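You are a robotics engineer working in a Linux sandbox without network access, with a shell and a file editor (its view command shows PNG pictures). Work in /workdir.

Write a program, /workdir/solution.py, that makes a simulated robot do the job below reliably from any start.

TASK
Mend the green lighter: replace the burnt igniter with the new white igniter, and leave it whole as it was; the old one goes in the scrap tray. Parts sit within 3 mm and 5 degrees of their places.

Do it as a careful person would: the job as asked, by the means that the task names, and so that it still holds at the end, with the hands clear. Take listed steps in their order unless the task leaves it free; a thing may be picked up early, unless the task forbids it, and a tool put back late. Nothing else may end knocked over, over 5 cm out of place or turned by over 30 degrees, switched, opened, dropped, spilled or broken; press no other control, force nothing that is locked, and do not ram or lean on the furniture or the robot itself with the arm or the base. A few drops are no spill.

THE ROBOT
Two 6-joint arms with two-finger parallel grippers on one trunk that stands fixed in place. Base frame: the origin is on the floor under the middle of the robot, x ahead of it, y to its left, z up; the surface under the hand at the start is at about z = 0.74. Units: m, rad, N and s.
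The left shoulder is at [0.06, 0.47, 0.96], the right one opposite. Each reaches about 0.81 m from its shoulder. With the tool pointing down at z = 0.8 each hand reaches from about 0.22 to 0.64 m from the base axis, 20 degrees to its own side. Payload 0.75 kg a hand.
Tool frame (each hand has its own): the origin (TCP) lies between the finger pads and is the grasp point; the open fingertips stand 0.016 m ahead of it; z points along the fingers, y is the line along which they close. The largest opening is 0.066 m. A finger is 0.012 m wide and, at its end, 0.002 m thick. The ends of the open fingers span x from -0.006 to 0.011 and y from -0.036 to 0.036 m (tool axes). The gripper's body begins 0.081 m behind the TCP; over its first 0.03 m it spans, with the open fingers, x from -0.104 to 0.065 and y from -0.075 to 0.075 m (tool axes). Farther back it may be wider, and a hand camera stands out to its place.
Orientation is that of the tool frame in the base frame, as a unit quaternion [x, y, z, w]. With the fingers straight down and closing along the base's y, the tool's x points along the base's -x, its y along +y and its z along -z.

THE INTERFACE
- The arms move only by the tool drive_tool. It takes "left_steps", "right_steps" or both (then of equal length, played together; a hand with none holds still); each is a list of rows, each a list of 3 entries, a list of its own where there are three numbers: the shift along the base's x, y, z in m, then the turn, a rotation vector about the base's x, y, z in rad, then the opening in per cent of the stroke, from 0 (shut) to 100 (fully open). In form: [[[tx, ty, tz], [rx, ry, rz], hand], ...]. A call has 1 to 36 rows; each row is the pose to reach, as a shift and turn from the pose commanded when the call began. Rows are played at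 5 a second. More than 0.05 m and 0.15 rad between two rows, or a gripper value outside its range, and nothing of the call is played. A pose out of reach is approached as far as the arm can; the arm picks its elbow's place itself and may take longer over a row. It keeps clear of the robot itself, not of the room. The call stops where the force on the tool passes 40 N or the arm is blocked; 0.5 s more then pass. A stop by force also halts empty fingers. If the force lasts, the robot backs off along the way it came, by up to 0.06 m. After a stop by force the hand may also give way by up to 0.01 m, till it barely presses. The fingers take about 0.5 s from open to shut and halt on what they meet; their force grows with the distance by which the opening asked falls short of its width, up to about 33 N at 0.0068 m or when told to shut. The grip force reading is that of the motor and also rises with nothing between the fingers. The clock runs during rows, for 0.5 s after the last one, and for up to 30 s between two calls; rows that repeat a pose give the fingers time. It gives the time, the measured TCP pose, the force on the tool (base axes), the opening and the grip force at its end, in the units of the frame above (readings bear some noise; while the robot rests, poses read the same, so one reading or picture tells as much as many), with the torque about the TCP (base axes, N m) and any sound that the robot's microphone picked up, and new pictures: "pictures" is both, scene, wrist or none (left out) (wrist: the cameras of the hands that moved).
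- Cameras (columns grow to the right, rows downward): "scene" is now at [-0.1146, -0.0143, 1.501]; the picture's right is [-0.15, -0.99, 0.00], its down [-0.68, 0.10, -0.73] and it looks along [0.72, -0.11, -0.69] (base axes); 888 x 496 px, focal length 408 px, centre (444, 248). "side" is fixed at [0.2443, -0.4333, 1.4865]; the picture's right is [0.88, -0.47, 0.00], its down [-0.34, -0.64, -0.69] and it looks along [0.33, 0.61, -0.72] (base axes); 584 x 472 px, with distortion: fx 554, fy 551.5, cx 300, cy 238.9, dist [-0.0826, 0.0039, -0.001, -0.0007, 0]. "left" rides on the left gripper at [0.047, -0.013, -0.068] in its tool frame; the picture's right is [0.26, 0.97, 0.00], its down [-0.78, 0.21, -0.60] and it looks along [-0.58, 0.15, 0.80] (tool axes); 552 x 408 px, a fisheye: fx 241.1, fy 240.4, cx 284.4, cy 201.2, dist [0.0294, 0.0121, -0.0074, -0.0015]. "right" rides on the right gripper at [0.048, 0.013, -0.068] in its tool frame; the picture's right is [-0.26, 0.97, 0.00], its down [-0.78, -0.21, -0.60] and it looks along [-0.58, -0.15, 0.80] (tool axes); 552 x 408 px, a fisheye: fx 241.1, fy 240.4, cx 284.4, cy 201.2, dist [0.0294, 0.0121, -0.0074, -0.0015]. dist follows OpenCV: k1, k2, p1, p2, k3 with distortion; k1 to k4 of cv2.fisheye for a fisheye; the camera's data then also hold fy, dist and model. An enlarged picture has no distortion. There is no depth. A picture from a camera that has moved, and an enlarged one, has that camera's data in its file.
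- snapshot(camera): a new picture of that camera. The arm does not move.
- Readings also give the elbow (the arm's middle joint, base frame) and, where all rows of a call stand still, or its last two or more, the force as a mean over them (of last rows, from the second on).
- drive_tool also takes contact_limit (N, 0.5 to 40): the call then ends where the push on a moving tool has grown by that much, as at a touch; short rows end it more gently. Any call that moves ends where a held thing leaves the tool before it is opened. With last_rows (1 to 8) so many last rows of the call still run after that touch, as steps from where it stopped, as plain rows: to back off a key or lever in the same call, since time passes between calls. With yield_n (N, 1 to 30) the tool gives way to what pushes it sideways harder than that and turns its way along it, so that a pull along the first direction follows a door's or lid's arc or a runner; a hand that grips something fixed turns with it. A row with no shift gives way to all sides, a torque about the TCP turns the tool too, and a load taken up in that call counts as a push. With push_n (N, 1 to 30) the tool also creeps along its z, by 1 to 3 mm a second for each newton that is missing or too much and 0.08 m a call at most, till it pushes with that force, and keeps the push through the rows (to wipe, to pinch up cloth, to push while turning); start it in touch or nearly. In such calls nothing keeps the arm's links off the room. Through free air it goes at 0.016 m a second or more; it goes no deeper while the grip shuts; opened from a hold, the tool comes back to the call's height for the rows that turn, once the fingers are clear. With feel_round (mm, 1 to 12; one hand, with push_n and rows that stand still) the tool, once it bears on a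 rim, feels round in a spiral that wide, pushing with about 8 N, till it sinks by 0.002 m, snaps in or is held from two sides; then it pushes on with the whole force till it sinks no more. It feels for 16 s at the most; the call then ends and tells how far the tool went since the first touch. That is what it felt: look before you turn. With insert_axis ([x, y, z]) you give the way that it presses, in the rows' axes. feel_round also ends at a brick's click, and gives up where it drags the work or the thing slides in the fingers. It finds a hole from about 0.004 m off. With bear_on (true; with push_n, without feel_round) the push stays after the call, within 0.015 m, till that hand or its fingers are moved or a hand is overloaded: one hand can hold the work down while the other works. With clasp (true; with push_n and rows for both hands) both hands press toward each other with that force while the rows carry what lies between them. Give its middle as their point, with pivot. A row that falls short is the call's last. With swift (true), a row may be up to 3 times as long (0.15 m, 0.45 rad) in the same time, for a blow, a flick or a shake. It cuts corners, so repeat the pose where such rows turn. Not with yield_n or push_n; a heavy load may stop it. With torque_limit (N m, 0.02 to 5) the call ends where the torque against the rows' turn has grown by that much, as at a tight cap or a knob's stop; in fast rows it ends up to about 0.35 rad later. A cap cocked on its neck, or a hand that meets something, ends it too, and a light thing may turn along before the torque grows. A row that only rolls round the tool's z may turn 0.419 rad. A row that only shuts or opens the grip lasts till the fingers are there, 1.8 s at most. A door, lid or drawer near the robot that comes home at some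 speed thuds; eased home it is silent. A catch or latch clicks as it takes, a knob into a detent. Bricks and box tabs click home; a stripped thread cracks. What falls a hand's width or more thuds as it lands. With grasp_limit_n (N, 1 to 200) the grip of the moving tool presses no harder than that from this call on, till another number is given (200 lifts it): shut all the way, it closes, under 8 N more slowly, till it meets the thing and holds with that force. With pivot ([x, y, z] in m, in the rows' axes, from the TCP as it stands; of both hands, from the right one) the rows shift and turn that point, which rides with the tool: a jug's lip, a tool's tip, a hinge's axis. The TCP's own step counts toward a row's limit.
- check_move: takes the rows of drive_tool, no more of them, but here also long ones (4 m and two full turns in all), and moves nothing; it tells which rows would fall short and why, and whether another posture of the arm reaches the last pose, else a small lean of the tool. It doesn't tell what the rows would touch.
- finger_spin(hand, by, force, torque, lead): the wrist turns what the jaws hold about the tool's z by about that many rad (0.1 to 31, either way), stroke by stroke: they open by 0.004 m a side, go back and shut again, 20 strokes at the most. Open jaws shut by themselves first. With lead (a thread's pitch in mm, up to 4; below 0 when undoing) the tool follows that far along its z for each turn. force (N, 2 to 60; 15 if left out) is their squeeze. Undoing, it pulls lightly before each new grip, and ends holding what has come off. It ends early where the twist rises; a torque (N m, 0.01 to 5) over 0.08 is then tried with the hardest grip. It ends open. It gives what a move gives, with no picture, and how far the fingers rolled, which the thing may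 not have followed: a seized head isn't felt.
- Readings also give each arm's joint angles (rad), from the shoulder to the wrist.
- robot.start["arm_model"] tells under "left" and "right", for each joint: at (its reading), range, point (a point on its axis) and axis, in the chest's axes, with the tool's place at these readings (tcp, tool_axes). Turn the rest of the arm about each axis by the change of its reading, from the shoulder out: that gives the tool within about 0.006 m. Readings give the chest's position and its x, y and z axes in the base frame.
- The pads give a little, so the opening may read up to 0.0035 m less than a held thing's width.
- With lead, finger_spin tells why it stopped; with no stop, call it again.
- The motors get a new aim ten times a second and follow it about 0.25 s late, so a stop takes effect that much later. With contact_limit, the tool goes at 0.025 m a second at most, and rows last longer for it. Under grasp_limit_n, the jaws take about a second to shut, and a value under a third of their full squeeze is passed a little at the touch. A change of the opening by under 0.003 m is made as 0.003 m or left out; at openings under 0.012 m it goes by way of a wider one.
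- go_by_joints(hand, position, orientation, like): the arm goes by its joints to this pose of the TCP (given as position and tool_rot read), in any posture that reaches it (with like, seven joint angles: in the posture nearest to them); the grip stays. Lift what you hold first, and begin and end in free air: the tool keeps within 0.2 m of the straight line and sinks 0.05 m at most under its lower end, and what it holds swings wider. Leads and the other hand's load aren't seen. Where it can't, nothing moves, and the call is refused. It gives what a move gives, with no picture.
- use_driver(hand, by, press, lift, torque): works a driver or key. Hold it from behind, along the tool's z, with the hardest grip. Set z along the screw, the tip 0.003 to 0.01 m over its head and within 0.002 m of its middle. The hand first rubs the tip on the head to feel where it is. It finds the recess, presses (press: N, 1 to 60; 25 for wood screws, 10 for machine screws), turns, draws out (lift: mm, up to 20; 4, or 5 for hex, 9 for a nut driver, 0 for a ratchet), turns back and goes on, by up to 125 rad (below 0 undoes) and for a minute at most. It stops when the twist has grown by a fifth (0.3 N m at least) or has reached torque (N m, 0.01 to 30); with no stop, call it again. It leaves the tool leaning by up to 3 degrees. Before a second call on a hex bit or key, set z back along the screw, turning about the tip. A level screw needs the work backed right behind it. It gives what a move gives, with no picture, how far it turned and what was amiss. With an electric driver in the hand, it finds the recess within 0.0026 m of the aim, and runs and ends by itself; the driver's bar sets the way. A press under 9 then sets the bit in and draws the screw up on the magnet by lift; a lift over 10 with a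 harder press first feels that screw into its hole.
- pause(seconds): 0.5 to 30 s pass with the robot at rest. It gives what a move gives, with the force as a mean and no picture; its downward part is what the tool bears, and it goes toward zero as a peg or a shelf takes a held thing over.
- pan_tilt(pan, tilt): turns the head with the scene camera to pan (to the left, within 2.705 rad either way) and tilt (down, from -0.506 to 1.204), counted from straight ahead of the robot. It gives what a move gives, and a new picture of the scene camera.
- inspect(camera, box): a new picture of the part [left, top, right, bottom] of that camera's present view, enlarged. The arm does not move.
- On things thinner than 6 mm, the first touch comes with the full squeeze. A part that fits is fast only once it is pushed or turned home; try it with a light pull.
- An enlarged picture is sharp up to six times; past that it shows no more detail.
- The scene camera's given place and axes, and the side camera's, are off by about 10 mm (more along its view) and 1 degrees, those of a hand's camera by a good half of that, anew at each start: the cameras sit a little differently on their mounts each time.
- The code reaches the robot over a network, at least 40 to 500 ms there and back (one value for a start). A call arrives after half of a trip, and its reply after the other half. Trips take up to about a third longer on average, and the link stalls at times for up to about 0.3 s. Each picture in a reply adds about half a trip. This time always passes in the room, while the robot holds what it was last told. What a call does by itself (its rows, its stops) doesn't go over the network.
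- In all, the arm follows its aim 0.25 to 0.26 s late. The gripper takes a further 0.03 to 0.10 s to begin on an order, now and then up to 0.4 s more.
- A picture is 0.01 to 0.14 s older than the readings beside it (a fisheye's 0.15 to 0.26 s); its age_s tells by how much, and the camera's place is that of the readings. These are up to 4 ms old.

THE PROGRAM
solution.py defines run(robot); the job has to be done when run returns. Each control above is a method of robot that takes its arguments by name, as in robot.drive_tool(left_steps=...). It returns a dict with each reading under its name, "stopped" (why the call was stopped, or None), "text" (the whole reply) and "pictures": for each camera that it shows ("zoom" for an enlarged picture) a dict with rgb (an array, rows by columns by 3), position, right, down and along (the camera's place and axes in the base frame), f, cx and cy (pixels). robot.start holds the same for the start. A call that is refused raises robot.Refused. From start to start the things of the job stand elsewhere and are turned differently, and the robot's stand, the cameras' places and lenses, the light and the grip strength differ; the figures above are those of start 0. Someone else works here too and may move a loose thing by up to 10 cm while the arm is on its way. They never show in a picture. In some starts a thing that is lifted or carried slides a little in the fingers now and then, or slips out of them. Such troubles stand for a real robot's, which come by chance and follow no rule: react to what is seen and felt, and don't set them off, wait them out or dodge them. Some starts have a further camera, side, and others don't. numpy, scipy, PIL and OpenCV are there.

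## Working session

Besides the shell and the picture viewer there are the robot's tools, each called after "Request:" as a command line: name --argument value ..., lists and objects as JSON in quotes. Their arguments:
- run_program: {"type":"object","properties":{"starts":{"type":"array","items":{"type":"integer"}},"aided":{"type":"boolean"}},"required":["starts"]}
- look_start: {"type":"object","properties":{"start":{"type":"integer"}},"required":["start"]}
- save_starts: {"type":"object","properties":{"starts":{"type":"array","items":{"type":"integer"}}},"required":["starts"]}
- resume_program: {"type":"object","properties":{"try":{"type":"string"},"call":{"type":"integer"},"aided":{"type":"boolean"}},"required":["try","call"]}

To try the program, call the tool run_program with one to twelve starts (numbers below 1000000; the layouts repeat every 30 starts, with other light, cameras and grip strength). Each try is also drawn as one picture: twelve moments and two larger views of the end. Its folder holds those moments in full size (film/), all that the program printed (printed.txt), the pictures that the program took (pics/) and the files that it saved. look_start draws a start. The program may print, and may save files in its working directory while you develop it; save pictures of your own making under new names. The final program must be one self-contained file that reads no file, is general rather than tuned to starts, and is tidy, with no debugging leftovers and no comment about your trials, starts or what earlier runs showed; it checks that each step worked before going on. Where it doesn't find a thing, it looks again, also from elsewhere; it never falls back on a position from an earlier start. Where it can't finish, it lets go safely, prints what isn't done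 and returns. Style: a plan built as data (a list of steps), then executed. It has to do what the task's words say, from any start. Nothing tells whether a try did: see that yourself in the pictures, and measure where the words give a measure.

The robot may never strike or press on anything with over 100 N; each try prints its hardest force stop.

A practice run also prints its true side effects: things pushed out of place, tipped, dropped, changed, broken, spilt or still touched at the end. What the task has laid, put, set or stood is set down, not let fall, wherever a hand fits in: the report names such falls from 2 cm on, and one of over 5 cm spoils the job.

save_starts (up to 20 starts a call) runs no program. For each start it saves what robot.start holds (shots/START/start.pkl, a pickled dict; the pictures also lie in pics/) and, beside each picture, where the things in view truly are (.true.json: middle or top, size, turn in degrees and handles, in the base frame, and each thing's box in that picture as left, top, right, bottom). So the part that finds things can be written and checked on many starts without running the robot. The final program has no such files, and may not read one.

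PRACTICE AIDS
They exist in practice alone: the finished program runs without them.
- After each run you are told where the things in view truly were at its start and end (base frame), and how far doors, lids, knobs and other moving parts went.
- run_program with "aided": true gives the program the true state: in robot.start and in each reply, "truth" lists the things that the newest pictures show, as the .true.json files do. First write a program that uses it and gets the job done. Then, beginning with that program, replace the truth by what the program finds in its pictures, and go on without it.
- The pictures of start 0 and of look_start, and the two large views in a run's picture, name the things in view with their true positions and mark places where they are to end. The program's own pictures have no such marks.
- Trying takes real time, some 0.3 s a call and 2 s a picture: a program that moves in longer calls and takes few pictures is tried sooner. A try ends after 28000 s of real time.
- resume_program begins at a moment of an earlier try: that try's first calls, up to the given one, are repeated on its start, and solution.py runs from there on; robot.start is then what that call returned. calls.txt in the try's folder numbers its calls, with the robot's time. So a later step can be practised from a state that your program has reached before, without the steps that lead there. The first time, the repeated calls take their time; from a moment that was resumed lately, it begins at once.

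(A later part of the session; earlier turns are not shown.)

```bash
cd /workdir; cat src/f_job.py
```

```text
# ---------------------------------------------------------------- the job

# Where the fingertips take a thing, in its frame; how thick it is there; how far the jaws open for it. In mm.
Grip = namedtuple("Grip", "point width opening")
OVER_BARREL, BARREL_GRIP = Grip((BARREL_X, -44, BARREL_TOP + 6), 0, 5), Grip((BARREL_X, -44, 7), 10, 25)
IGNITER_GRIP, IGNITER_SEAT = Grip((0, 0, 8), 10.7, 22), at(6.0, 63.5, 9)
# How the hands are turned and lean while they work, in degrees; where they wait; and how high they go, in m.
HEADING, LEAN = {"left": -90, "right": 90}, 24
REST = {"left": at(330, 340, 900, pointing(-90, LEAN)), "right": at(330, -300, 900, pointing(90, LEAN))}
HOVER, CRUISE_Z = 0.05, BOARD_Z + 0.034
# The force reading, in N, at which a push grows no further; and the aims tried in turn for a seat.
MOST_EFFORT = 33
AIMS = [at(x, y, 0) for x, y in ((0, 0), (0, 0), (-0.7, 0), (0.7, 0), (0, -0.7), (0, 0.7))]


class Job:
    """The robot's skills. Each can be run again after a failure, and goes on from how things then lie."""

    def __init__(self, robot):
        self.link = Link(robot)
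        self.left, self.right = self.arms = self.link.arms
        self.board = Part("board", BOARD)
        self.tray = Part("scrap tray", TRAY)
        self.lighter = Part("lighter", COVER, Grip((-0.6, 52, 7), 48.5, 66))
        self.collar = Part("collar", COLLAR, Grip((0, 0, 8), 23.5, 41), 0, at(BARREL_X, COLLAR_ON, 0))
        self.cover = Part("cover", COVER, Grip((1.8, 22, 18.5), 50, 66), SEAM, Pose())
        self.trigger = Part("trigger", TRIGGER, Grip((2.45, 31, 16.5), 29.8, 41), 6, Pose(),
                            faces=(TRIGGER, UPTURNED))
        self.burnt = Part("burnt igniter", BURNT, IGNITER_GRIP, 0, IGNITER_SEAT)
        self.new = Part("new igniter", NEW, IGNITER_GRIP, 0, IGNITER_SEAT, NEW_FROM_AFAR)
        self.parts = [self.board, self.tray, self.lighter, self.collar, self.cover, self.trigger, self.burnt, self.new]
        self.tracker = Tracker(self.arms, self.parts)
        for part in (self.collar, self.cover, self.trigger, self.burnt):
            self.seat(part)
        self.bench, self.home, self.grips = None, None, {}

    # ------------------------------------------------------------ seeing

    def floor(self, point):
        """The height of the surface under a point."""
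        for part, half, z in ((self.tray, (0.042, 0.047), BOARD_Z + TRAY_FLOOR), (self.board, (0.13, 0.32), BOARD_Z)):
            if part.frame and np.all(np.abs(part.pose.inv()(point)[:2]) < half):
                return z
        return TABLE_Z

    def floor_under(self, part, pose):
        return BOARD_Z if part in (self.board, self.tray) else self.floor(pose(part.middle))

    def lay(self, part, pose, **doubt):
        self.tracker.lay(part, pose, self.floor_under(part, pose), **doubt)

    def seat(self, part):
        part.frame, part.bearer = part.seat, self.lighter

    def lose(self, part):
        """The part has left its bearer, and lies somewhere near where it last was."""
        part.fallen = True
        self.lay(part, part.pose)

    def snapshot(self, arm):
        return Picture(self.link.call("snapshot", camera=arm.hand)["pictures"][arm.hand])

    def view(self, arm, picture, part):
        """The picture without the fingers, other parts in them, and a neighbour that hides this part's edges."""
        picture.pose = arm.pose @ arm.mount
        bodies = [other.body for other in self.parts if other.bearer is arm and other is not part]
        if part is self.collar:
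            bodies.append(self.lighter.pose(points_of(COVER)))
        if part is self.board:
            bodies.append(self.tray.body)
        return picture.without(*self.left.fingers, *self.right.fingers, *bodies)

    def refit(self, arm, picture, part, least=0.0):
        """Corrects the pose of a part that is about where it is thought to be; says whether it is."""
        view, passes = self.view(arm, picture, part), [(0.0015, 4, 0.7), (0.004, 11, 0.6), (0.008, 24, 0.6)]
        if part in (self.collar, self.burnt):
            passes.append((0.0, 4, 0.5))  # they are dark, and their edges fade in their shadows
        for shift, reach, share in passes:
            self.tracker.loosen(part, shift)
            if self.tracker.fit(arm, view, part, reach, max(share, least)):
                return True
        return False

    def look(self, arm, *parts):
        """Checks and corrects the poses of these parts in a new picture; the board serves as a landmark."""
        picture = self.snapshot(arm)
        for part in parts:
            if not self.refit(arm, picture, part):
                raise Trouble(f"the {part.name} isn't where it should be")
        self.tracker.fit(arm, self.view(arm, picture, self.board), self.board, 6, 0.6)

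    def seek(self, picture, part, centre, radius, height=0.0):
        """Where the part lies in a picture, `height` above the surface; or None."""
        shapes = part.fallen and part.faces or [part.shape if picture.fisheye else part.from_afar or part.shape]
        nearly_square = part in (self.collar, self.tray)
        turn = np.radians(40 if nearly_square else 180 if part.fallen else 90)
        floor = self.floor_under(part, Pose(centre - part.middle))
        for _ in range(2):
            centre = np.r_[centre[:2], floor + height - part.foot]
            score, pose, shape = max(((*picture.seek(shape, centre, radius, turn), shape) for shape in shapes),
                                     key=lambda match: match[0])
            if floor == self.floor_under(part, pose):
                break
            floor = self.floor_under(part, pose)
        self.score = score
        if part.faces and score > 0.45:
            part.shape = shape
        return pose if score > 0.45 else None

    def alone_in(self, picture, part):
        """The picture without the other known things that could be taken for this part."""
        others = [other for other in self.parts[2:] if other is not part and other.frame and not other.bearer]
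        return picture if part is self.collar else picture.without(*(other.body for other in others))

    def find(self, arm, part):
        """Seeks a lying part all round its last place, a fallen one also on the other things; says if it was found."""
        picture, before = self.snapshot(arm), part.pose
        self.tracker.fit(arm, self.view(arm, picture, self.board), self.board, 11, 0.6)
        view = self.view(arm, picture, part)
        least = 0.75 if part.fallen and part.grip is IGNITER_GRIP else 0.0  # much else looks a little like an igniter
        for sight, height in [(self.alone_in(view, part), 0.0)] + [(view, 0.011)] * part.fallen:
            pose = self.seek(sight, part, before(part.middle), 0.125, height)
            if pose:
                self.tracker.lay(part, pose, pose.p[2] + part.foot)
                if part is self.tray or self.refit(arm, picture, part, least):
                    return True
                self.lay(part, before)
        return False

    def search(self, parts, centre, radius):
        """Seeks lying parts with the head's camera."""
        for arm in self.arms[::-1]:
            self.rest(arm)
        for pan in (0.0, 0.4, -0.4):
            picture = Picture(self.link.call("pan_tilt", pan=pan, tilt=0.85)["pictures"]["scene"])
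            for part in list(parts):
                pose = self.seek(picture, part, centre, radius)
                if pose:
                    self.lay(part, pose, shift=0.03, turn=0.04)
                    parts = [other for other in parts if other is not part]
            if not parts:
                return
        raise Trouble(f"the {parts[0].name} can't be found")

    def locate(self, arm, part):
        """Finds a lying part: from near by, from farther off, and at last with the head's camera."""
        for attempt in range(2):
            for x, y, z in ((0, 35, 90), (-20, 60, 160), (-70, 0, 160), (-40, 130, 200)):
                arm.move(at(x, arm.side * y, z, REST[arm.hand].R).shifted(part.pose(part.middle)),
                         None if arm in self.grips else STROKE)
                if self.find(arm, part):
                    return
            if attempt == 0:
                self.search([part], part.pose(part.middle), 0.2)
        raise Trouble(f"the {part.name} can't be made out")

    # ------------------------------------------------------------ handling

    def load(self, arm):
        """The part in this hand, or None."""
        return next((part for part in self.parts if part.bearer is arm), None)

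    def rest(self, arm):
        if np.linalg.norm(arm.pose.p - REST[arm.hand].p) > 0.04:
            arm.move(REST[arm.hand])

    def alone(self, hand):
        """This hand's arm, once the other is out of its way."""
        arm, other = self.arms if hand == "left" else self.arms[::-1]
        self.rest(other)
        return arm

    def grasp(self, arm, part, grip):
        """The fingertips' pose for a grip, in the part's frame: the usual one, or else one within reach."""
        leans = (35, LEAN, 12, 0) if part.shape is UPTURNED else (LEAN, 35, 12, 0)
        for turn, lean in itertools.product((0, 15, -15, 25, -25), leans):
            pose = at(*grip.point, pointing(HEADING[arm.hand] + turn, lean))
            if all(arm.reaches((part.pose @ pose).raised(z)) for z in (0, HOVER)):
                return pose
        raise Trouble(f"the {part.name} is out of reach")

    def holds(self, arm):
        """Whether the jaws stand as wide as the thing that they took."""
        return arm in self.grips and abs(arm.width - self.grips[arm].width * MM) < 3 * MM

    def descend(self, arm, part, grasp):
        """Lowers the open fingertips round a part, over again till they are true; says whether they got there."""
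        for _ in range(4):
            for height in (0.013, 0.004, 0.0):
                arm.move((part.pose @ grasp).raised(height), free=height > 0.01 or not part.fallen)
            self.look(arm, part.bearer or part)
            miss = part.pose.inv()(arm.pose.p) - grasp.p
            if np.all(np.abs(miss) < np.array([1.8, 2.5, 1.2]) * MM) or miss[2] > 5 * MM:
                break
        return np.linalg.norm(miss) < 5 * MM

    def approach(self, arm, part, grip):
        """Brings the open fingertips to a grip, off centre if something is in the way of one of them."""
        grasp, play = self.grasp(arm, part, grip), (grip.opening - grip.width) / 2 - 2.5
        for height in (HOVER, 0.026):
            arm.move((part.pose @ grasp).raised(height), grip.opening * MM)
            self.look(arm, part.bearer or part)
        if not any(self.descend(arm, part, at(x, 0, 0) @ grasp) for x in (0, -play, play)):
            raise Trouble(f"the {arm.hand} hand doesn't get to the {part.name}")

    def take(self, arm, part):
        """Shuts the jaws on a part."""
        self.approach(arm, part, part.grip)
        arm.jaws(0.0)
        self.grips[arm] = part.grip
        if not self.holds(arm):
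            raise Trouble(f"the {part.name} isn't between the jaws")

    def carry(self, arm, pose, free=True):
        """Brings the part in the hand to this pose, in legs short enough for the arm not to sag."""
        part = self.load(arm)
        arm.unroll(pose @ part.frame.inv())
        start, twist = arm.pose, arm.pose.twist_to(pose @ part.frame.inv())
        for share in np.linspace(0, 1, int(np.linalg.norm(twist[:3]) / 0.1) + 2)[1:]:
            arm.move(start.nudged(share * twist), free=free)
            if not self.holds(arm):
                raise Trouble(f"the {part.name} slipped out of the fingers")

    def cruising(self, part, pose):
        """The pose at the height for carrying: over all else, yet low enough for a slip to do no harm."""
        return pose.raised(CRUISE_Z - part.foot - pose.p[2])

    def lift(self, arm):
        part = self.load(arm)
        start = part.pose
        if start.p[2] + part.foot < CRUISE_Z - 0.012:
            for height in (0.004, 0.012):
                self.carry(arm, start.raised(height), free=False)
            self.carry(arm, self.cruising(part, start))

    def make_room(self, part):
        """Slides the lighter, by its barrel, away from a part that lies against it; says whether it had to."""
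        lighter = self.lighter
        x, y, _ = lighter.pose.inv()(part.pose(np.array(part.grip.point) * MM))
        away = np.array([-x, np.clip(y, -0.15, 0.12) - y, 0])
        gap = cKDTree(lighter.body[:, :2]).query(part.body[:, :2])[0].min()
        if gap > 0.008 or np.linalg.norm(away) < 0.022:
            return False
        arm, shift = self.alone("right"), 0.045 * lighter.pose.R @ unit(away)
        self.locate(arm, lighter)
        self.approach(arm, lighter, BARREL_GRIP)
        arm.jaws(0.0)
        arm.move(arm.pose.shifted(shift), free=False)
        self.lay(lighter, lighter.pose.shifted(shift))
        self.let_go(arm, BARREL_GRIP.opening)
        return True

    def topple(self, arm, part):
        """Sweeps the fingertips across a small part that may stand or lean, just above where it would lie flat."""
        points, axes = part.body, REST[arm.hand].R
        for height in (160, 90) if part is self.trigger else ():
            centre = np.r_[np.median(points, 0)[:2], BOARD_Z + 0.008]
            arm.move(at(0, arm.side * 35, height, axes).shifted(centre), STROKE)
            red = self.view(arm, self.snapshot(arm), part).patch("red", centre, 0.75 * height * MM)
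            points = red if len(red) > 200 else points
        centre = np.r_[np.median(points, 0)[:2], self.floor(np.median(points, 0)) + 0.0215]
        way = np.r_[np.linalg.eigh(np.cov(points[:, :2].T))[1][:, 0], 0]
        way *= np.sign(way @ (REST[arm.hand].p - centre))
        back, front = np.percentile((points - centre) @ way, (2, 98))
        for along, height in ((back - 0.015, 0.035), (back - 0.015, 0), (front, 0), (front, 0.035)):
            arm.move(Pose(centre + along * way, axes).raised(height), 0.01, free=False)
        self.lay(part, Pose(centre + front * way - part.middle))

    def pick(self, arm, part):
        """Finds a part, takes it and lifts it."""
        if part.bearer is not arm:
            if part.missed and part in (self.trigger, self.burnt, self.new):
                self.topple(arm, part)
            part.missed = part.fallen
            self.locate(arm, part.bearer or part)
            if not part.bearer and part is not self.lighter and self.make_room(part):
                self.locate(self.alone(arm.hand), part)
            self.take(arm, part)
            self.tracker.hold(part, arm)
            self.look(arm, part)
        self.lift(arm)
        if part.shape is UPTURNED:
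            self.turn_over(arm, part)
            raise Trouble(f"the {part.name} lay upside down")

    def turn_over(self, arm, part):
        """Stands the trigger on its tab, well away from all else; from there it tips over onto its right face."""
< truncated lines 290-337 >
        self.look(arm, part)
        self.lower(arm, place)

    def bring(self, arm, goal, place):
        """Carries the part in the hand to over a place on another thing, and finds that thing anew."""
        self.carry(arm, self.cruising(self.load(arm), goal.pose @ place))
        if not self.find(arm, goal):
            self.locate(arm, goal)

    def strain(self, sense, sound):
        """The right hand pushes the collar along the barrel ever harder, and the left holds against it."""
        start, axis = self.collar_y(), sense * self.lighter.pose.R[:, 1]
        for force in range(4, 46, 2):
            self.left.push(-force * axis - 3 * UP)
            self.right.push(force * axis - 3 * UP)
            moved = sense * (self.collar_y() - start)
            if self.link.heard(sound) or moved > 20 or max(self.left.effort, self.right.effort) > MOST_EFFORT:
                break
        self.force = force
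        self.left.push(np.zeros(3))
        self.tracker.hold(self.lighter, self.left)  # anew, since it turns in the jaws under the load
        self.look(self.left, self.lighter)

    def on_barrel(self, y):
        """The collar's pose on the barrel: it hangs loose there, and has to be lifted onto the case's neck."""
        return self.lighter.pose @ at(BARREL_X, y, np.interp(y, (-100, -55, -37), (0.7, 1.7, 2.7)))

    def slide_collar(self, places):
        for y in places:
            self.carry(self.right, self.on_barrel(y), free=y < -50)

    def collar_y(self):
        """How far along the lighter the collar sits, in mm."""
        return self.lighter.pose.inv()(self.collar.pose.p)[1] / MM

    def thread_collar(self):
        """Finds the loose collar, and slips it over the barrel's tip again if it has come off."""
        arm, collar, y = self.alone("right"), self.collar, BARREL_TIP - 25
        for _ in range(3):
            self.locate(arm, self.lighter)
            self.locate(arm, collar)
            if np.linalg.norm(collar.pose.p - self.on_barrel(max(self.collar_y(), BARREL_TIP)).p) < 7 * MM:
                return
            self.pick(arm, collar)
            self.carry(arm, self.cruising(collar, self.on_barrel(y)))
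            self.look(arm, collar)
            self.carry(arm, self.on_barrel(y).raised(0.01))
            self.slide_collar([y, y + 15, y + 30, COLLAR_OFF])
            self.lay(collar, collar.pose)
            self.let_go(arm, collar.grip.opening)
        raise Trouble("the collar doesn't go over the barrel")

    def hold_by_both_ends(self):
        """The left hand takes the case and the right the collar, as they lie."""
        left, right = self.arms
        if not self.collar.bearer:
            self.thread_collar()
        self.locate(self.alone("left"), self.lighter)
        self.take(left, self.lighter)
        right.move(self.lighter.pose @ at(BARREL_X, -35, 65, REST["right"].R))
        self.look(right, self.lighter)
        self.take(right, self.collar)
        self.tracker.hold(self.lighter, left)
        self.tracker.hold(self.collar, right)
        self.look(left, self.lighter)

    def release_both_ends(self):
        for arm, part in ((self.right, self.collar), (self.left, self.lighter)):
            self.lay(part, part.pose)
            self.let_go(arm, part.grip.opening)

    def regroup(self):
        """After a failure: sets down what the hands hold, and takes them clear of the work."""
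        if self.collar.held:
            self.release_both_ends()
        for arm in self.arms[::-1]:
            part = self.load(arm)
            if part and self.holds(arm):
                self.lift(arm)
                place = self.free_place(part)
                self.carry(arm, self.cruising(part, place))
                self.lower(arm, place)
            else:
                if part:
                    self.lose(part)
                if arm in self.grips or arm.pose.p[2] < CRUISE_Z:
                    self.let_go(arm, min(66, arm.width / MM + 12))

    # ------------------------------------------------------------ the steps

    def survey(self):
        """Finds the things, and how the hand cameras and the arms' readings are off."""
        things = [self.board, self.tray, self.lighter, self.new]
        self.search(things, np.array([0.48, 0.05, 0]), 0.35)
        for part in things[1:]:
            part.attach(self.board, part.pose)
        for hand in ("right", "left"):
            arm = self.alone(hand)
            for offset, reach in (((-0.12, 0.18 * arm.side, 0.19), 48), ((-0.10, 0.12 * arm.side, 0.11), 24)):
                arm.move(Pose(self.board.pose.p + offset, REST[hand].R), STROKE)
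                picture = self.snapshot(arm)
                arm.mount = find_mount(picture, hand, arm.width) or arm.mount
                if not self.tracker.fit(arm, self.view(arm, picture, self.board), self.board, reach, 0.5):
                    raise Trouble("the board can't be made out")
            if arm.mount is MOUNT[hand]:
                raise Trouble(f"the {hand} camera doesn't show the fingers")
        for part in things[1:]:
            self.lay(part, part.pose, shift=0.01)
        edge = self.board.body[:, 0].min()
        self.bench = Pose.flat(min(0.36, edge - 0.065), -0.04, TABLE_Z, 0)

    def fetch_lighter(self):
        arm = self.alone("left")
        self.locate(arm, self.lighter)
        self.take(arm, self.lighter)
        self.home = self.home or self.lighter.pose
        self.tracker.hold(self.lighter, arm)
        self.look(arm, self.lighter)
        self.lift(arm)
        self.set_down(arm, self.bench)
        self.look(arm, self.lighter)
        self.lighter.shape = COVER + BARREL

    def pull_collar(self):
        if not self.link.heard("pop"):
            self.seat(self.collar)
        self.hold_by_both_ends()
        if not self.link.heard("pop"):
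            self.strain(-1, "pop")
        if not self.link.heard("pop") and self.collar_y() > COLLAR_ON - 15:
            raise Trouble("the collar doesn't come off")
        self.slide_collar([y for y in (-70, -100, COLLAR_OFF) if y < self.collar_y()])
        self.release_both_ends()
        if self.collar_y() > COLLAR_OFF + 15:
            raise Trouble("the collar doesn't slide along the barrel")

    def pull_cover(self, loose):
        """The right fingertips press on the barrel and the left hand pulls up, ever harder, till the cover is loose."""
        self.right.move(self.right.pose.raised(-0.006), free=False)
        self.right.push(-10 * UP)
        for force in range(4, 22, 2):
            if self.right.effort < MOST_EFFORT - 3:
                self.right.push(-min(6 + 1.6 * force, 27) * UP)
            if not self.pins_barrel():
                break
            self.left.push(force * UP)
            self.force = force
            if loose():
                return
        self.left.relax()

    def pins_barrel(self):
        """Whether the right fingertips are on top of the barrel."""
        return abs(self.right.pose.p[2] - self.lighter.pose.p[2] - BARREL_TOP * MM) < 5 * MM

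    def pry_cover(self):
        left, right, cover = self.alone("left"), self.right, self.cover
        if cover.bearer is not self.lighter:
            return
        self.locate(left, self.lighter)
        self.take(left, cover)
        self.approach(right, self.lighter, OVER_BARREL)
        in_hand, height = left.pose.inv() @ cover.pose, left.pose.p[2]
        loose = lambda: self.link.heard("pop") or self.pins_barrel() and left.pose.p[2] > height + 0.025
        trouble = attempt(self.pull_cover, loose)
        if not loose():
            raise Trouble(trouble or "the cover doesn't come off")
        cover.attach(left, left.pose @ in_hand)
        self.tracker.hold(cover, left)
        self.lighter.shape = SHELL + BARREL
        self.carry(left, self.cruising(cover, self.lighter.pose))
        self.let_go(right, OVER_BARREL.opening + 12)

    def put_aside(self, hand, name):
        arm, part = self.alone(hand), getattr(self, name)
        self.pick(arm, part)
        self.set_down(arm, self.free_place(part))
        self.look(arm, part)

    def scrap(self, hand, name):
        arm, part = self.alone(hand), getattr(self, name)
        self.pick(arm, part)
        self.bring(arm, self.tray, Pose())
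        self.set_down(arm, self.tray.pose)
        self.look(arm, part)
        self.locate(arm, self.tray)
        if self.floor_under(part, part.pose) != self.floor(self.tray.pose.p):
            raise Trouble(f"the {part.name} isn't in the tray")

    def insert(self, arm, part, entry, slack, aside=None):
        """Lowers the part in the hand into its seat and lets go.

        The seat begins `entry` mm above its place, and the part is in when it seems less than `slack` mm
        above it. A part that would hide the lighter is held `aside` for the look.
        """
        seat = lambda: self.lighter.pose @ part.seat
        miss = lambda goal: goal.inv()(part.pose(part.middle)) - part.middle
        sights = [part] if aside else [part, self.lighter]
        for aim in AIMS:
            over = lambda height: seat() @ aim @ at(0, 0, height)
            self.carry(arm, self.cruising(part, seat() @ aside if aside else seat()))
            self.look(arm, part, self.lighter)
            if aside:
                self.carry(arm, self.cruising(part, seat()))
            self.carry(arm, over(entry + 11))
            self.look(arm, *sights)
            for _ in range(5):
                self.carry(arm, over(entry + 2))
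                if np.linalg.norm(miss(over(0))[:2]) < 0.8 * MM:
                    break
                self.carry(arm, over(entry + 7))
            self.carry(arm, over(-1.5), free=False)
            self.tracker.loosen(part, 0.006)
            self.look(arm, *sights)
            self.miss = miss(seat()), seat().inv() @ part.pose
            level = (seat().inv() @ part.pose).angle < np.radians(4)
            if self.link.heard("snap") or level and np.all(np.abs(miss(seat())) < np.array([1.6, 1.6, slack]) * MM):
                self.seat(part)
                return self.let_go(arm, part.grip.opening)
            self.lift(arm)
        raise Trouble(f"the {part.name} doesn't go into its seat")

    def fit(self, hand, name, entry, slack):
        """Puts a part into the open case, and checks that it lies there once the hand is off it."""
        arm, part = self.alone(hand), getattr(self, name)
        self.pick(arm, part)
        self.bring(arm, self.lighter, part.seat)
        self.insert(arm, part, entry, slack)
        picture = self.snapshot(arm)
        self.tracker.lay(part, part.pose, part.pose.p[2] + part.foot)
        seen = self.refit(arm, picture, self.lighter) and self.refit(arm, picture, part)
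        off = (self.lighter.pose @ part.seat).inv() @ part.pose
        self.off = off
        if not seen or np.linalg.norm(off.p) > 2.5 * MM or off.angle > np.radians(4):
            self.lose(part)
            raise Trouble(f"the {part.name} doesn't lie in its seat")
        self.seat(part)

    def close_cover(self):
        arm, cover = self.alone("left"), self.cover
        if not self.link.heard("snap"):
            if not cover.fallen:
                self.locate(arm, self.lighter)
            self.pick(arm, cover)
            self.lighter.shape = SHELL + BARREL
            self.insert(arm, cover, 9, 2.6, at(62, 25, 0))
        self.seat(cover)
        self.lighter.shape = COVER + BARREL
        if not self.link.heard("snap"):
            self.press_cover(arm)

    def press_cover(self, arm):
        """Presses on the cover with the fingertips, ever harder, till it snaps shut."""
        top = lambda: self.lighter.pose @ at(-2, 60, HEIGHT, pointing(HEADING[arm.hand], 0))
        arm.move(top().raised(0.025), 0.016)
        self.look(arm, self.lighter)
        for height in (0.008, 0.003):
            arm.move(top().raised(height))
        arm.move(top(), free=False)
        for force in range(4, 26, 2):
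            arm.push(-force * UP)
            if self.link.heard("snap"):
                break
        self.force = force
        self.let_go(arm, 16)
        if not self.link.heard("snap"):
            raise Trouble("the cover doesn't snap shut")

    def push_collar(self):
        if not self.link.heard("snap"):
            self.hold_by_both_ends()
            self.slide_collar([y for y in (-80, -55, -48, -42, -37, -33) if y > self.collar_y()])
            if not self.link.heard("snap"):
                self.strain(1, "snap")
            self.release_both_ends()
        if not self.link.heard("snap"):
            raise Trouble("the collar doesn't snap on")
        self.seat(self.collar)
        self.lighter.shape = COVER

    def return_lighter(self):
        arm = self.alone("left")
        self.pick(arm, self.lighter)
        self.set_down(arm, self.home)
        self.look(arm, self.lighter)
        off = self.home.inv() @ self.lighter.pose
        if np.linalg.norm(off.p) > 0.01 or off.angle > np.radians(5):
            raise Trouble("the lighter isn't back in its place")

    def withdraw(self):
        for arm in self.arms:
            if arm in self.grips:
                self.let_go(arm, STROKE / MM)
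            self.rest(arm)


# Each step: what it does, the skill, and the skill's arguments.
PLAN = [
    ("find the things", Job.survey),
    ("lay the lighter where both hands reach it", Job.fetch_lighter),
    ("pull the collar off the case", Job.pull_collar),
    ("pry the cover off", Job.pry_cover),
    ("put the cover aside", Job.put_aside, "left", "cover"),
    ("take the trigger out", Job.put_aside, "right", "trigger"),
    ("put the burnt igniter in the scrap tray", Job.scrap, "right", "burnt"),
    ("fit the new igniter", Job.fit, "left", "new", 4, 2.3),
    ("fit the trigger", Job.fit, "right", "trigger", 6, 4.5),
    ("close the cover", Job.close_cover),
    ("push the collar home", Job.push_collar),
    ("put the lighter back", Job.return_lighter),
    ("take the hands clear", Job.withdraw),
]
ATTEMPTS = 8


def attempt(action, *arguments):
    """Runs an action; gives what went wrong, or None."""
    try:
        action(*arguments)
    except (Trouble, np.linalg.LinAlgError) as trouble:
        return str(trouble)
    return None


def perform(job, title, skill, *arguments):
    """Runs one step of the plan, over again after each failure; says whether it worked."""
    job.link.sounds.clear()
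    for _ in range(ATTEMPTS):
        trouble = attempt(skill, job, *arguments)
        if not trouble:
            return True
        print(f"Trouble at '{title}': {trouble}.")
        for _ in range(3):
            if not attempt(job.regroup):
                break
    return False


def run(robot):
    job = Job(robot)
    for number, step in enumerate(PLAN):
        if not perform(job, *step):
            attempt(job.withdraw)
            print("Not done:", "; ".join(title for title, *_ in PLAN[number:]))
            return
    print("The lighter is mended.")
```

```bash
cd /workdir; sed -n 285,340p src/f_job.py; cat src/e_est.py
```

```text
            self.turn_over(arm, part)
            raise Trouble(f"the {part.name} lay upside down")

    def turn_over(self, arm, part):
        """Stands the trigger on its tab, well away from all else; from there it tips over onto its right face."""
        self.carry(arm, self.cruising(part, self.free_place(part, 0.11)))
        self.carry(arm, Pose(arm.pose.p, pointing(HEADING[arm.hand], -52)) @ part.frame)
        floor = self.floor(part.pose.p)
        for height in (0.008, 0.0):
            self.carry(arm, part.pose.raised(floor + height - part.body[:, 2].min()), free=height > 0)
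        self.lose(part)
        self.let_go(arm, STROKE / MM)

    def let_go(self, arm, opening):
        """Opens the jaws and rises from what they held."""
        self.grips.pop(arm, None)
        arm.jaws(opening * MM)
        start = arm.pose
        arm.move(start.raised(0.012), free=False)
        for _ in range(3):
            arm.move(start.raised(max(0.02, CRUISE_Z + 0.008 - start.p[2])))
            if arm.pose.p[2] > CRUISE_Z:
                break

    def lower(self, arm, place):
        """Sets the part in the hand down flat at a place, and lets go."""
        part = self.load(arm)
        pose = Pose.flat(*place.p[:2], self.floor_under(part, place) - part.foot, place.yaw)
        for height in (0.014, 0.005):
            self.carry(arm, pose.raised(height))
        for depth in (0.0015, 0.004, 0.007):
            self.carry(arm, pose.raised(-depth), free=False)
            if part.pose.p[2] > pose.p[2] - depth + 0.0012:
                break
        self.lay(part, part.pose)
        self.let_go(arm, part.grip.opening)

    def free_place(self, part, gap=0.024):
        """A place for the part near the bench: this far from all else, clear of the robot, and well within reach."""
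        if part is self.lighter:
            return self.bench
        others = [other for other in self.parts if other is not part and not other.held]
        taken = cKDTree(np.vstack([other.body[:, :2] for other in others]))
        outline, side = points_of(part.shape) - part.middle, part.bearer.side
        spots = [(x, side * y, 0) for x in np.arange(0.37, 0.52, 0.005) for y in np.arange(0.05, 0.35, 0.01)]
        room = lambda spot: min(taken.query((outline + spot)[:, :2])[0].min(), gap)
        stretch = lambda spot: max(np.linalg.norm((spot - part.bearer.chain.points[0])[:2]), 0.45)
        merit = lambda spot: room(spot) - 0.1 * stretch(spot) - 0.01 * spot[0] - 0.003 * abs(spot[1])
        return Pose(max(spots, key=merit) - part.middle)

    def set_down(self, arm, place):
        part = self.load(arm)
        self.carry(arm, self.cruising(part, place))
        self.look(arm, part)
        self.lower(arm, place)



# ---------------------------------------------------------------- where things are

def robust_fit(A, y, weight, information, pull, scale):
    """Least squares with a prior, giving little weight to residuals beyond `scale`."""
    x = np.zeros(A.shape[1])
    for s in (scale, scale / 2, scale / 4, scale / 8):
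        w = weight / (1 + ((A @ x - y) / max(s, 0.5)) ** 2) ** 2
        total = A.T @ (A * w[:, None]) + information
        x = np.linalg.solve(total, A.T @ (w * y) + pull)
    return x, total


def find_mount(picture, hand, width):
    """The hand camera's pose in the fingertips' frame, from the fingers' outline; None if they aren't found."""
    edges, nominal = finger_edges(width), MOUNT[hand]
    points, picture.pose = edges.rings[::3, 0], nominal
    normal = unit(picture.project(points + 1e-4 * edges.along[::3]) - picture.project(points))[:, ::-1] * [-1, 1]
    light = np.log(cv2.GaussianBlur(picture.rgb.sum(2), (0, 0), 1.2) + 60)
    span = np.arange(-14, 15) * MM
    shifts = np.stack(np.meshgrid(span, span, span[::2]), -1).reshape(-1, 3) @ nominal.R.T
    uv = picture.project(points - shifts[:, None])
    score = np.clip(sample(light, uv + 2 * normal) - sample(light, uv - 2 * normal), -0.4, 0.4).mean(1)
    picture.pose = nominal.shifted(shifts[score.argmax()])
    information = np.diag(1 / np.array([0.02] * 3 + [0.05] * 3) ** 2)
    for reach in (4, 3, 2, 2):
        X, slope, off, found = picture.measure(edges, Pose(), reach)
        A = -np.c_[slope, np.cross(X - picture.pose.p, slope)]
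        x, _ = robust_fit(A, off, found, information, information @ picture.pose.twist_to(nominal), reach)
        picture.pose = picture.pose.nudged(x)
    return picture.pose if np.mean(found & (np.abs(off) < 0.6)) > 0.6 else None


class Part:
    """A thing whose pose is tracked: in the room, or relative to the hand or the part that bears it.

    `foot` is the height of its underside in its own frame, `seat` its place in the lighter, and `from_afar`
    its shape for the head's camera, where that differs. A `fallen` part may lie askew, and show any of its `faces`;
    it is `missed` once a try to take it up has failed.
    """

    def __init__(self, name, shape, grip=None, foot=0.0, seat=None, from_afar=None, faces=None):
        self.name, self.shape, self.grip, self.foot, self.seat = name, shape, grip, foot * MM, seat
        self.from_afar, self.faces, self.frame, self.bearer = from_afar, faces, None, None
        self.fallen = self.missed = False

    @property
    def pose(self):
        return self.bearer.pose @ self.frame if self.bearer else self.frame

    @property
    def held(self):
        return isinstance(self.bearer, Arm)

    @property
    def body(self):
        return self.pose(points_of(self.shape))

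    @property
    def middle(self):
        """The middle of its plain outline, in its own frame."""
        points = points_of([edges for edges in self.shape if not edges.faint])
        return (points.min(0) + points.max(0)) / 2

    def attach(self, bearer, pose):
        self.frame, self.bearer = bearer.pose.inv() @ pose, bearer


class Tracker:
    """One Kalman filter over the errors of the arms' readings and the parts' poses."""
    ARM_ERROR = np.array([0.012, 0.012, 0.015, 0.04, 0.04, 0.04, 0.002, 0.002, 0.002])
    ARM_DRIFT = np.array([0.001, 0.002, 0.002, 0.004, 0.004, 0.004, 0.001, 0.001, 0.001])

    def __init__(self, arms, parts):
        self.arms, self.parts = arms, parts
        self.slots = {arm: slice(9 * i, 9 * i + 9) for i, arm in enumerate(arms)}
        self.slots.update({part: slice(18 + 6 * i, 24 + 6 * i) for i, part in enumerate(parts)})
        self.cov = np.diag(np.r_[self.ARM_ERROR, self.ARM_ERROR, np.full(6 * len(parts), 0.01)] ** 2)
        self.seen_from = {arm: arm.q.copy() for arm in arms}

    def _reset(self, part, spread):
        slot = self.slots[part]
        self.cov[slot], self.cov[:, slot] = 0, 0
        self.cov[slot, slot] = np.diag(np.square(spread))

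    def lay(self, part, pose, floor, shift=0.003, turn=0.03):
        """The part lies on a floor at this height, within about `shift` and `turn` of the pose."""
        part.frame, part.bearer = Pose.flat(*pose.p[:2], floor - part.foot, pose.yaw), None
        self._reset(part, [shift, shift, *((0.005, 0.1, 0.15) if part.fallen else (2e-4, 1e-3, 2e-3)), turn])

    def hold(self, part, arm):
        """The part moves with the hand from now on."""
        part.attach(arm, part.pose)
        part.fallen = part.missed = False
        self._reset(part, [0.001] * 3 + [0.02] * 3)

    def loosen(self, part, shift):
        """The part may have moved by about this much: on its floor, or mostly along the pads that hold it."""
        normal, play, twist = (part.bearer.pose.R[:, 1], 0.3, 0.5) if part.held else (UP, 0.0, 2.0)
        across = np.outer(normal, normal)
        along = np.eye(3) - across
        turn = twist * shift / np.ptp(points_of(part.shape), axis=0).max()
        slot = self.slots[part]
        self.cov[slot, slot] += block_diag((along + play ** 2 * across) * shift ** 2,
                                           (across + play ** 2 * along) * turn ** 2)

    def _rows(self, points, slope, camera, part):
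        """How each measured edge offset depends on the filter's state."""
        A = np.zeros((len(points), len(self.cov)))
        A[:, self.slots[part]] = np.c_[slope, np.cross(points - part.pose.p, slope)]
        for arm, sign in [(camera, -1)] + [(part.bearer, 1)] * part.held:
            tcp, J = arm.chain.forward(arm.q + arm.error[:6])
            A[:, self.slots[arm]] += sign * np.c_[np.c_[slope, np.cross(points - tcp.p, slope)] @ J, slope]
        return A

    def _apply(self, x):
        for part in self.parts:
            twist = x[self.slots[part]].reshape(2, 3)
            if part.held:
                part.frame = part.frame.nudged((twist @ part.bearer.pose.R).ravel())
            elif part.frame and not part.bearer:
                part.frame = part.frame.nudged(twist.ravel())
        for arm in self.arms:
            arm.error = arm.error + x[self.slots[arm]]

    def fit(self, camera, picture, part, reach, least):
        """Fits the part to a picture of this arm's camera, seeking its edges within `reach` pixels.

        Says whether the share `least` of the edges in view was found in a likely pose; if not, nothing is changed.
        """
        for arm in self.arms:
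            moved = min(np.abs(arm.q - self.seen_from[arm]).max(), 1.0)
            self.cov[self.slots[arm], self.slots[arm]] += np.diag(self.ARM_DRIFT ** 2) * (0.01 + moved)
            self.seen_from[arm] = arm.q.copy()
        errors, frames = [arm.error for arm in self.arms], [other.frame for other in self.parts]
        information, change = np.linalg.inv(self.cov), np.zeros(len(self.cov))
        for r in [r for r in (48, 34, 24, 16, 11, 8, 6, 4, 3) if r <= reach] + [2, 2]:
            picture.pose = camera.pose @ camera.mount
            measured = [picture.measure(edges, part.pose, r) for edges in part.shape]
            points, slope, off, found = map(np.concatenate, zip(*measured))
            A = self._rows(points, slope, camera, part)
            x, total = robust_fit(A, off, found * 1.0, information, -information @ change, r)
            self._apply(x)
            change += x
        plain = np.repeat([not edges.faint for edges in part.shape], [len(m[0]) for m in measured])
        good = np.sum(plain & found & (np.abs(A @ x - off) < 1.0))
        self.quality = good / max(1, plain.sum()), good, change @ information @ change
        if good >= max(12, least * plain.sum()) and change @ information @ change < 80:
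            self.cov = np.linalg.inv(total)
            return True
        for arm, error in zip(self.arms, errors):
            arm.error = error
        for other, frame in zip(self.parts, frames):
            other.frame = frame
        return False
```

```bash
cd /workdir; cat src/d_arm.py; cat src/b_pic.py
```

```text
# ---------------------------------------------------------------- the arms

class Arm:
    """One arm, steered joint by joint.

    Each joint comes to rest off its command by a part due to its load and a part due to friction
    against its last motion. Both are learnt from where the moves end, and added to the next commands.
    """
    COMPLIANCE = np.array([1 / 150, 1 / 200, 1 / 400, 0, 0, 0])
    LEAST_STEP = np.array([0.6, 0.5, 1.5, 1, 1, 1]) / 1000
    SCATTER = np.array([0.9, 1.6, 3, 4, 3.5, 4]) / 1000
    FRICTION = np.array([2.2, 22, 5, 0.5, 0.5, 0.5]) / 1000
    FRICTION_DOUBT = np.array([0.7, 5, 2, 1, 1, 1]) / 1000
    LOAD_DOUBT = np.array([10, 15, 10, 40, 20, 40]) / 1000
    LOAD_DRIFT = np.array([8, 20, 20, 80, 30, 80]) / 1000

    def __init__(self, link, hand):
        self.link, self.hand, self.side = link, hand, 1 if hand == "left" else -1
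        self.chain = Chain(link.reply["arm_model"][hand], np.array(link.reply["chest position"]))
        self.error, self.mount = np.zeros(9), MOUNT[hand]
        self.read()
        self.opening = min(self.width, STROKE)
        self.lag = np.c_[np.zeros(6), self.FRICTION]
        self.restart()

    def read(self):
        reply, hand = self.link.reply, self.hand
        tcp = Pose(reply[hand + "_position"], Rotation.from_quat(reply[hand + "_tool_rot"]).as_matrix())
        q = np.array(reply[hand + "_joint angles"])[Chain.JOINTS]
        here, J = self.chain.forward(q)
        weight = np.array([80, 80, 80, 0.3, 0.3, 0.3])
        self.q = q + np.linalg.solve(J.T * weight @ J + np.eye(6), J.T * weight @ here.twist_to(tcp))
        self.width, self.effort = reply[hand + "_grip_width"], np.linalg.norm(reply[hand + "_contact_force"])

    def restart(self):
        """At the start and after a stop, the robot's command is the pose that it reads."""
        self.command, self.anchor = self.q.copy(), None
        self.doubt = np.c_[self.LOAD_DOUBT, self.FRICTION_DOUBT][..., None] ** 2 * np.eye(2)

    @property
    def pose(self):
        """The best estimate of where the fingertips truly are."""
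        return (self.chain.forward(self.q + self.error[:6])[0] @ TIP).shifted(self.error[6:])

    @property
    def fingers(self):
        """The fingers and the rail that they run on, cut into convex pieces."""
        pose, heights = self.pose, np.arange(0, 0.085, 0.012)
        pieces = [pose(RAIL + [0, y, 0]) for y in np.arange(-0.07, 0.08, 0.02)]
        for side in (-1, 1):
            cuts = [finger_section(self.width, side, up, 0.6 * max(0, up - 0.035)) for up in heights]
            pieces += [pose(np.vstack(pair)) for pair in zip(cuts, cuts[1:])]
        return pieces

    def joints_for(self, pose, near):
        """The readings at which the fingertips have this pose; None if it is out of reach."""
        tcp = pose.shifted(-self.error[6:]) @ TIP.inv()
        q = self.chain.inverse(tcp, near + self.error[:6])
        solved = np.abs(self.chain.forward(q)[0].twist_to(tcp)).max() < 1e-4
        q, (lowest, highest) = q - self.error[:6], self.chain.range.T
        bent = q[4] > 0.15  # a straight wrist would flip over
        return q if solved and bent and np.all((lowest + 0.05 < q) & (q < highest - 0.05)) else None

    def roll_for(self, pose):
        """About how far the wrist is rolled at this pose: the angle from the hand's camera to the shoulder."""
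        inward, heading = self.chain.points[0] - pose.p, np.cross(UP, pose.R[:, 1])
        return np.arctan2(np.cross(heading, inward)[2], heading @ inward)

    def reaches(self, pose):
        return self.joints_for(pose, np.r_[self.q[:3], 0, 1.2, -self.side * self.roll_for(pose)]) is not None

    def play(self, commands, opening=None, rest=1):
        """Runs through joint commands, and then stands still for `rest` rows."""
        self.opening = self.opening if opening is None else opening
        path = [self.command]
        for q in commands:
            gap = self.chain.forward(path[-1])[0].twist_to(self.chain.forward(q)[0])
            n = int(max(np.linalg.norm(gap[:3]) / 0.04, np.linalg.norm(gap[3:]) / 0.125)) + 1
            path += list(np.linspace(path[-1], q, n + 1)[1:])
        path = path[1:] + path[-1:] * rest
        for first in range(0, len(path), 36):
            origin, part = self.chain.forward(self.command)[0], path[first:first + 36]
            twists = [origin.twist_to(self.chain.forward(q)[0]).round(4) for q in part]
            rows = [[twist[:3].tolist(), twist[3:].tolist(), 100 * self.opening / STROKE] for twist in twists]
            self.link.call("drive_tool", **{self.hand + "_steps": rows})
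            self.command = self.chain.inverse(origin.nudged(twists[-1]), part[-1])

    def move(self, goal, opening=None, free=True):
        """Takes the fingertips to a pose; `free` says that nothing is touched on the way."""
        self.unroll(goal)
        self._line(goal, opening, free)

    def unroll(self, goal):
        """Where the wrist would pass its end on the way to a pose, it first rolls to its middle, pointing down."""
        start = self.pose
        if (self.roll_for(goal) - self.roll_for(start)) * start.twist_to(goal)[5] > 1:
            x, y, _ = self.chain.points[0] - start.p
            self._line(Pose(start.p, pointing(np.degrees(np.arctan2(y, x)), 0)).raised(0.01), None, True)

    def _line(self, goal, opening, free):
        start, twist, q0 = self.pose, self.pose.twist_to(goal), self.q
        n = int(max(np.linalg.norm(twist[:3]) / 0.025, np.linalg.norm(twist[3:]) / 0.11)) + 1
        q, lead, heading, commands = q0, self.command - q0, np.zeros(6), []
        for i in range(1, n + 1):
            target = self.joints_for(start.nudged(twist * i / n), q)
            if target is None:
                raise Trouble(f"the {self.hand} hand can't reach there")
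            turns = np.abs(target - q) > self.LEAST_STEP
            heading = np.where(turns, np.sign(target - q), heading)
            lead = np.where(turns, self.lag[:, 0] + self.lag[:, 1] * heading, lead)
            q = np.where(turns, target, q)
            commands.append(q + lead)
        self.anchor = None
        self.play(commands, opening)
        self.doubt[:, 0, 0] += (self.LOAD_DRIFT * np.abs(self.q - q0).max()) ** 2 + (0.2 * self.SCATTER) ** 2
        if free:
            self._learn(heading)

    def _learn(self, heading):
        """One Kalman step for each joint that was moved."""
        terms = np.c_[heading != 0, heading]
        surprise = (self.command - self.q - (self.lag * terms).sum(1)) * terms[:, 0]
        self.doubt[:, 0, 0] += np.maximum(np.abs(surprise) - 4 * self.SCATTER, 0) ** 2
        spread = np.einsum("jab,jb->ja", self.doubt, terms)
        gain = spread / ((spread * terms).sum(1) + self.SCATTER ** 2)[:, None]
        self.lag += gain * surprise[:, None]
        self.doubt -= gain[:, :, None] * spread[:, None]

    def push(self, force):
        """The three big joints push this force, from the place where the pushing began."""
        self.anchor = self.q if self.anchor is None else self.anchor
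        torque = self.chain.forward(self.anchor)[1][:3].T @ force
        lead = self.lag[:, 0] + self.lag[:, 1] * np.clip(torque, -1, 1) + torque * self.COMPLIANCE
        self.play([np.where(self.COMPLIANCE > 0, self.anchor + lead, self.command)])

    def relax(self):
        """Ends a push."""
        if self.anchor is not None:
            self.anchor = None
            self.push(np.zeros(3))
            self.anchor = None

    def jaws(self, opening):
        self.relax()
        self.play([self.command], opening, rest=4)


class Link:
    """The robot, with its last readings and the sounds heard."""

    def __init__(self, robot):
        self.robot, self.reply, self.sounds = robot, robot.start, []
        self.arms = [Arm(self, hand) for hand in HANDS]

    def call(self, control, **arguments):
        try:
            reply = getattr(self.robot, control)(**arguments)
        except self.robot.Refused as refusal:
            raise Trouble(f"{control} was refused: {refusal}") from None
        self.sounds += [line for line in reply["text"].splitlines() if line.startswith("heard")]
        if "left_position" in reply:
            self.reply = reply
            for arm in self.arms:
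                arm.read()
        if reply["stopped"]:
            for arm in self.arms:
                arm.restart()
            raise Trouble(f"a move was stopped: {reply['stopped']}")
        return reply

    def heard(self, sound):
        return any(sound in line for line in self.sounds)


# ---------------------------------------------------------------- pictures

def sample(image, uv):
    return map_coordinates(image, [uv[..., 1], uv[..., 0]], order=1, mode="nearest")


class Edges:
    """Edge points of a thing, in its own frame.

    Each point is a ring of candidates, of which the outermost one makes the outline from a given
    view. Seen from the camera, the picture's `channel` is higher to the left of the direction `along`.
    Faint edges are used where they show, but aren't missed where they don't.
    """

    def __init__(self, channel, rings, along, faint=False):
        self.channel, self.rings, self.along, self.faint = channel, rings, along, faint

    def fainter(self):
        return Edges(self.channel, self.rings, self.along, True)

    @staticmethod
    def of_wall(channel, line, along, profile):
        """A wall over a line in the plane, with a profile of (inset, height); in mm."""
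        inward = along[:, ::-1] * [-1, 1]
        inset, height = np.transpose(profile)
        xy = line[:, None] + inward[:, None] * inset[:, None]
        rings = np.concatenate([xy, np.broadcast_to(height[:, None], xy[..., :1].shape)], -1)
        return Edges(channel, rings * MM, np.c_[along, np.zeros(len(along))])

    @staticmethod
    def curved(channel, knots, profile, step):
        knots = np.array(knots, float)
        length = np.r_[0, np.cumsum(np.linalg.norm(np.diff(knots, axis=0), axis=1))]
        curve, places = CubicSpline(length, knots, bc_type="natural"), np.arange(step / 2, length[-1], step)
        return Edges.of_wall(channel, curve(places), unit(curve(places, 1)), profile)

    @staticmethod
    def straight(channel, corners, profile, step):
        line, along = [], []
        for a, b in zip(np.array(corners[:-1], float), np.array(corners[1:], float)):
            n = max(2, int(np.linalg.norm(b - a) / step))
            line += [a + (b - a) * (i + 1) / (n + 1) for i in range(n)]
            along += [unit(b - a)] * n
        return Edges.of_wall(channel, np.array(line), np.array(along), profile)

    def outline(self, pose, eye):
        """The outline's points and directions, for a thing at `pose` seen from `eye`."""
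        rings, along = pose(self.rings), self.along @ pose.R.T
        sight = unit(rings - eye)
        outward = np.cross(sight.mean(1), along)
        return rings[np.arange(len(rings)), np.einsum("nkc,nc->nk", sight, outward).argmax(1)], along


def points_of(shape):
    return np.vstack([edges.rings.reshape(-1, 3) for edges in shape])


class Picture:
    """One picture with its camera; `pose` may be replaced by a better one."""

    def __init__(self, data):
        axes = np.stack([data["right"], data["down"], data["along"]], 1)
        self.pose = Pose(data["position"], Rotation.from_matrix(axes).as_matrix())
        self.focal = np.array([data["f"], data.get("fy", data["f"])])
        self.centre = np.array([data["cx"], data["cy"]]) - 0.5
        self.fisheye = tuple(data["dist"]) if data.get("model") == "fisheye" else ()
        self.rgb = cv2.GaussianBlur(np.asarray(data["rgb"], np.float32), (0, 0), 0.7)
        self.clear = np.zeros(self.rgb.shape[:2], np.uint8)
        self.clear[3:-3, 3:-3] = 1
        if self.fisheye:
            v, u = np.indices(self.clear.shape)
            self.clear[np.hypot(u - self.centre[0], v - self.centre[1]) > 1.09 * self.focal[0]] = 0
        r, g, b = self.rgb.transpose(2, 0, 1)
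        light, green = r + g + b, (g - 0.6 * r - 0.4 * b) / 6
        self.channels = {
            "green": green,
            "red": -green,
            "brass": (r - b) / 12,
            "gleam": (r - b) / 12 + light / 50,
            "cool": (b - r) / (light + 30) / 0.02,
            "light": light / 25,
            "dark": -light / 25,
        }
        self.bold = {**self.channels, "red": np.maximum(r - 2 * g + b, 40) / 12}  # for seeking: red, not just ungreen

    def _stretch(self, angle):
        return 1 + sum(k * angle ** (2 * i + 2) for i, k in enumerate(self.fisheye))

    def project(self, points):
        X = (np.asarray(points) - self.pose.p) @ self.pose.R
        if not self.fisheye:
            return X[..., :2] / np.maximum(X[..., 2:], 1e-3) * self.focal + self.centre
        radius = np.hypot(X[..., 0], X[..., 1]) + 1e-12
        angle = np.minimum(np.arctan2(radius, X[..., 2]), 1.5)
        return X[..., :2] * (angle * self._stretch(angle) / radius)[..., None] * self.focal + self.centre

    def without(self, *bodies):
        """The same picture, with what lies behind these bodies (sets of points) marked as hidden."""
        view = copy.copy(self)
        view.clear = self.clear.copy()
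        for points in bodies:
            hull = cv2.convexHull(np.round(self.project(points)).astype(np.int32))
            cv2.fillConvexPoly(view.clear, hull, 0)
            cv2.polylines(view.clear, [hull], True, 0, 4)
        return view

    def measure(self, edges, pose, reach):
        """Seeks the edges of a thing at `pose` within `reach` pixels.

        Gives, for each edge point in view: its place, the pixels per metre by which it would move
        across the edge, the pixels by which the picture's edge is off, and whether there is one.
        """
        points, along = edges.outline(pose, self.pose.p)
        uv = self.project(points)
        seen = sample(self.clear, uv) > 0
        points, along, uv = points[seen], along[seen], uv[seen]
        tangent = unit(self.project(points + 1e-4 * along) - uv)
        normal = tangent[:, ::-1] * [-1, 1]
        slope = np.stack([((self.project(points + 1e-5 * e) - uv) * normal).sum(1) / 1e-5 for e in np.eye(3)], 1)
        steps = np.arange(-reach - 1.5, reach + 1.51, 0.5)
        line = uv[:, None] + steps[:, None] * normal[:, None]
        profile = sum(sample(self.channels[edges.channel], line + k * tangent[:, None]) for k in (-1, 0, 1)) / 3
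        fall = (profile[:, :-4] - profile[:, 4:]) * sample(self.clear, line[:, 2:-2])
        n, best = np.arange(len(uv)), fall[:, 1:-1].argmax(1) + 1
        before, peak, after = fall[n, best - 1], fall[n, best], fall[n, best + 1]
        fine = np.clip(0.5 * (before - after) / np.minimum(before - 2 * peak + after, -1e-9), -1, 1)
        return points, slope, steps[best + 2] + 0.5 * fine, (peak > 1) & (peak >= np.maximum(before, after))

    def patch(self, channel, centre, radius):
        """The points of the level plane through `centre` at which a bold colour is seen, within about `radius`."""
        steps = np.arange(-radius, radius, MM)
        grid = centre + np.stack(np.meshgrid(steps, steps, [0.0]), -1).reshape(-1, 3)
        uv = self.project(grid)
        return grid[sample(self.bold[channel], uv) * sample(self.clear, uv) > 5]

    def seek(self, shape, centre, radius, turn):
        """Where a thing lies flat within `radius` of `centre`, turned by up to `turn`: (score up to 1, pose).

        The picture is redrawn as seen from above, and the outline is slid and turned over it.
        """
        shape = [edges for edges in shape if not edges.faint]
        own = points_of(shape)
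        middle = (own.min(0) + own.max(0)) / 2
        size = np.linalg.norm((own - middle)[:, :2], axis=1).max()
        centre = centre + UP * middle[2]
        cell = max(size / 45, 0.5 * np.linalg.norm(centre - self.pose.p) / self.focal[0], 0.8 * MM)
        half, span = int(1.3 * size / cell) + 2, int(radius / cell)
        steps = np.arange(-half - span, half + span + 1) * cell
        grid = centre + np.stack(np.meshgrid(steps, steps, [0.0], indexing="ij"), -1)[:, :, 0]
        uv = self.project(grid)
        clear = np.float32(cv2.erode(sample(self.clear, uv), np.ones((3, 3))))
        slopes = {}
        for name in {edges.channel for edges in shape}:
            slope = np.stack(np.gradient(cv2.GaussianBlur(sample(self.bold[name], uv), (0, 0), 1.1)), -1)
            slopes[name] = np.float32(slope * clear[..., None] / np.sqrt((slope ** 2).sum(-1, keepdims=True) + 0.36))
        count, best = sum(len(edges.rings) for edges in shape), (-1.0, None)
        for yaw in np.linspace(-turn, turn, int(turn * size / cell) + 4):
            pose = Pose.flat(*centre, yaw) @ Pose(-middle)
            needed = np.zeros((2 * half + 1, 2 * half + 1), np.float32)
            stencils = {name: np.zeros((*needed.shape, 2), np.float32) for name in slopes}
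            for edges in shape:
                points, along = edges.outline(pose, self.pose.p)
                sight = points - self.pose.p
                points = self.pose.p + sight * (centre[2] - self.pose.p[2]) / sight[:, 2:]
                i, j = np.clip(np.round((points - centre)[:, :2] / cell).astype(int) + half, 0, 2 * half).T
                np.add.at(stencils[edges.channel], (i, j), along[:, 1::-1] * [-1, 1] / count)
                np.add.at(needed, (i, j), 1 / count)
            score = sum(cv2.matchTemplate(slopes[name], stencils[name], cv2.TM_CCORR) for name in slopes)
            score /= np.maximum(cv2.matchTemplate(clear, needed, cv2.TM_CCORR), 0.7)
            i, j = np.unravel_index(score.argmax(), score.shape)
            if score[i, j] > best[0]:
                best = (score[i, j], pose.shifted([(i - span) * cell, (j - span) * cell, 0]))
        return best
```

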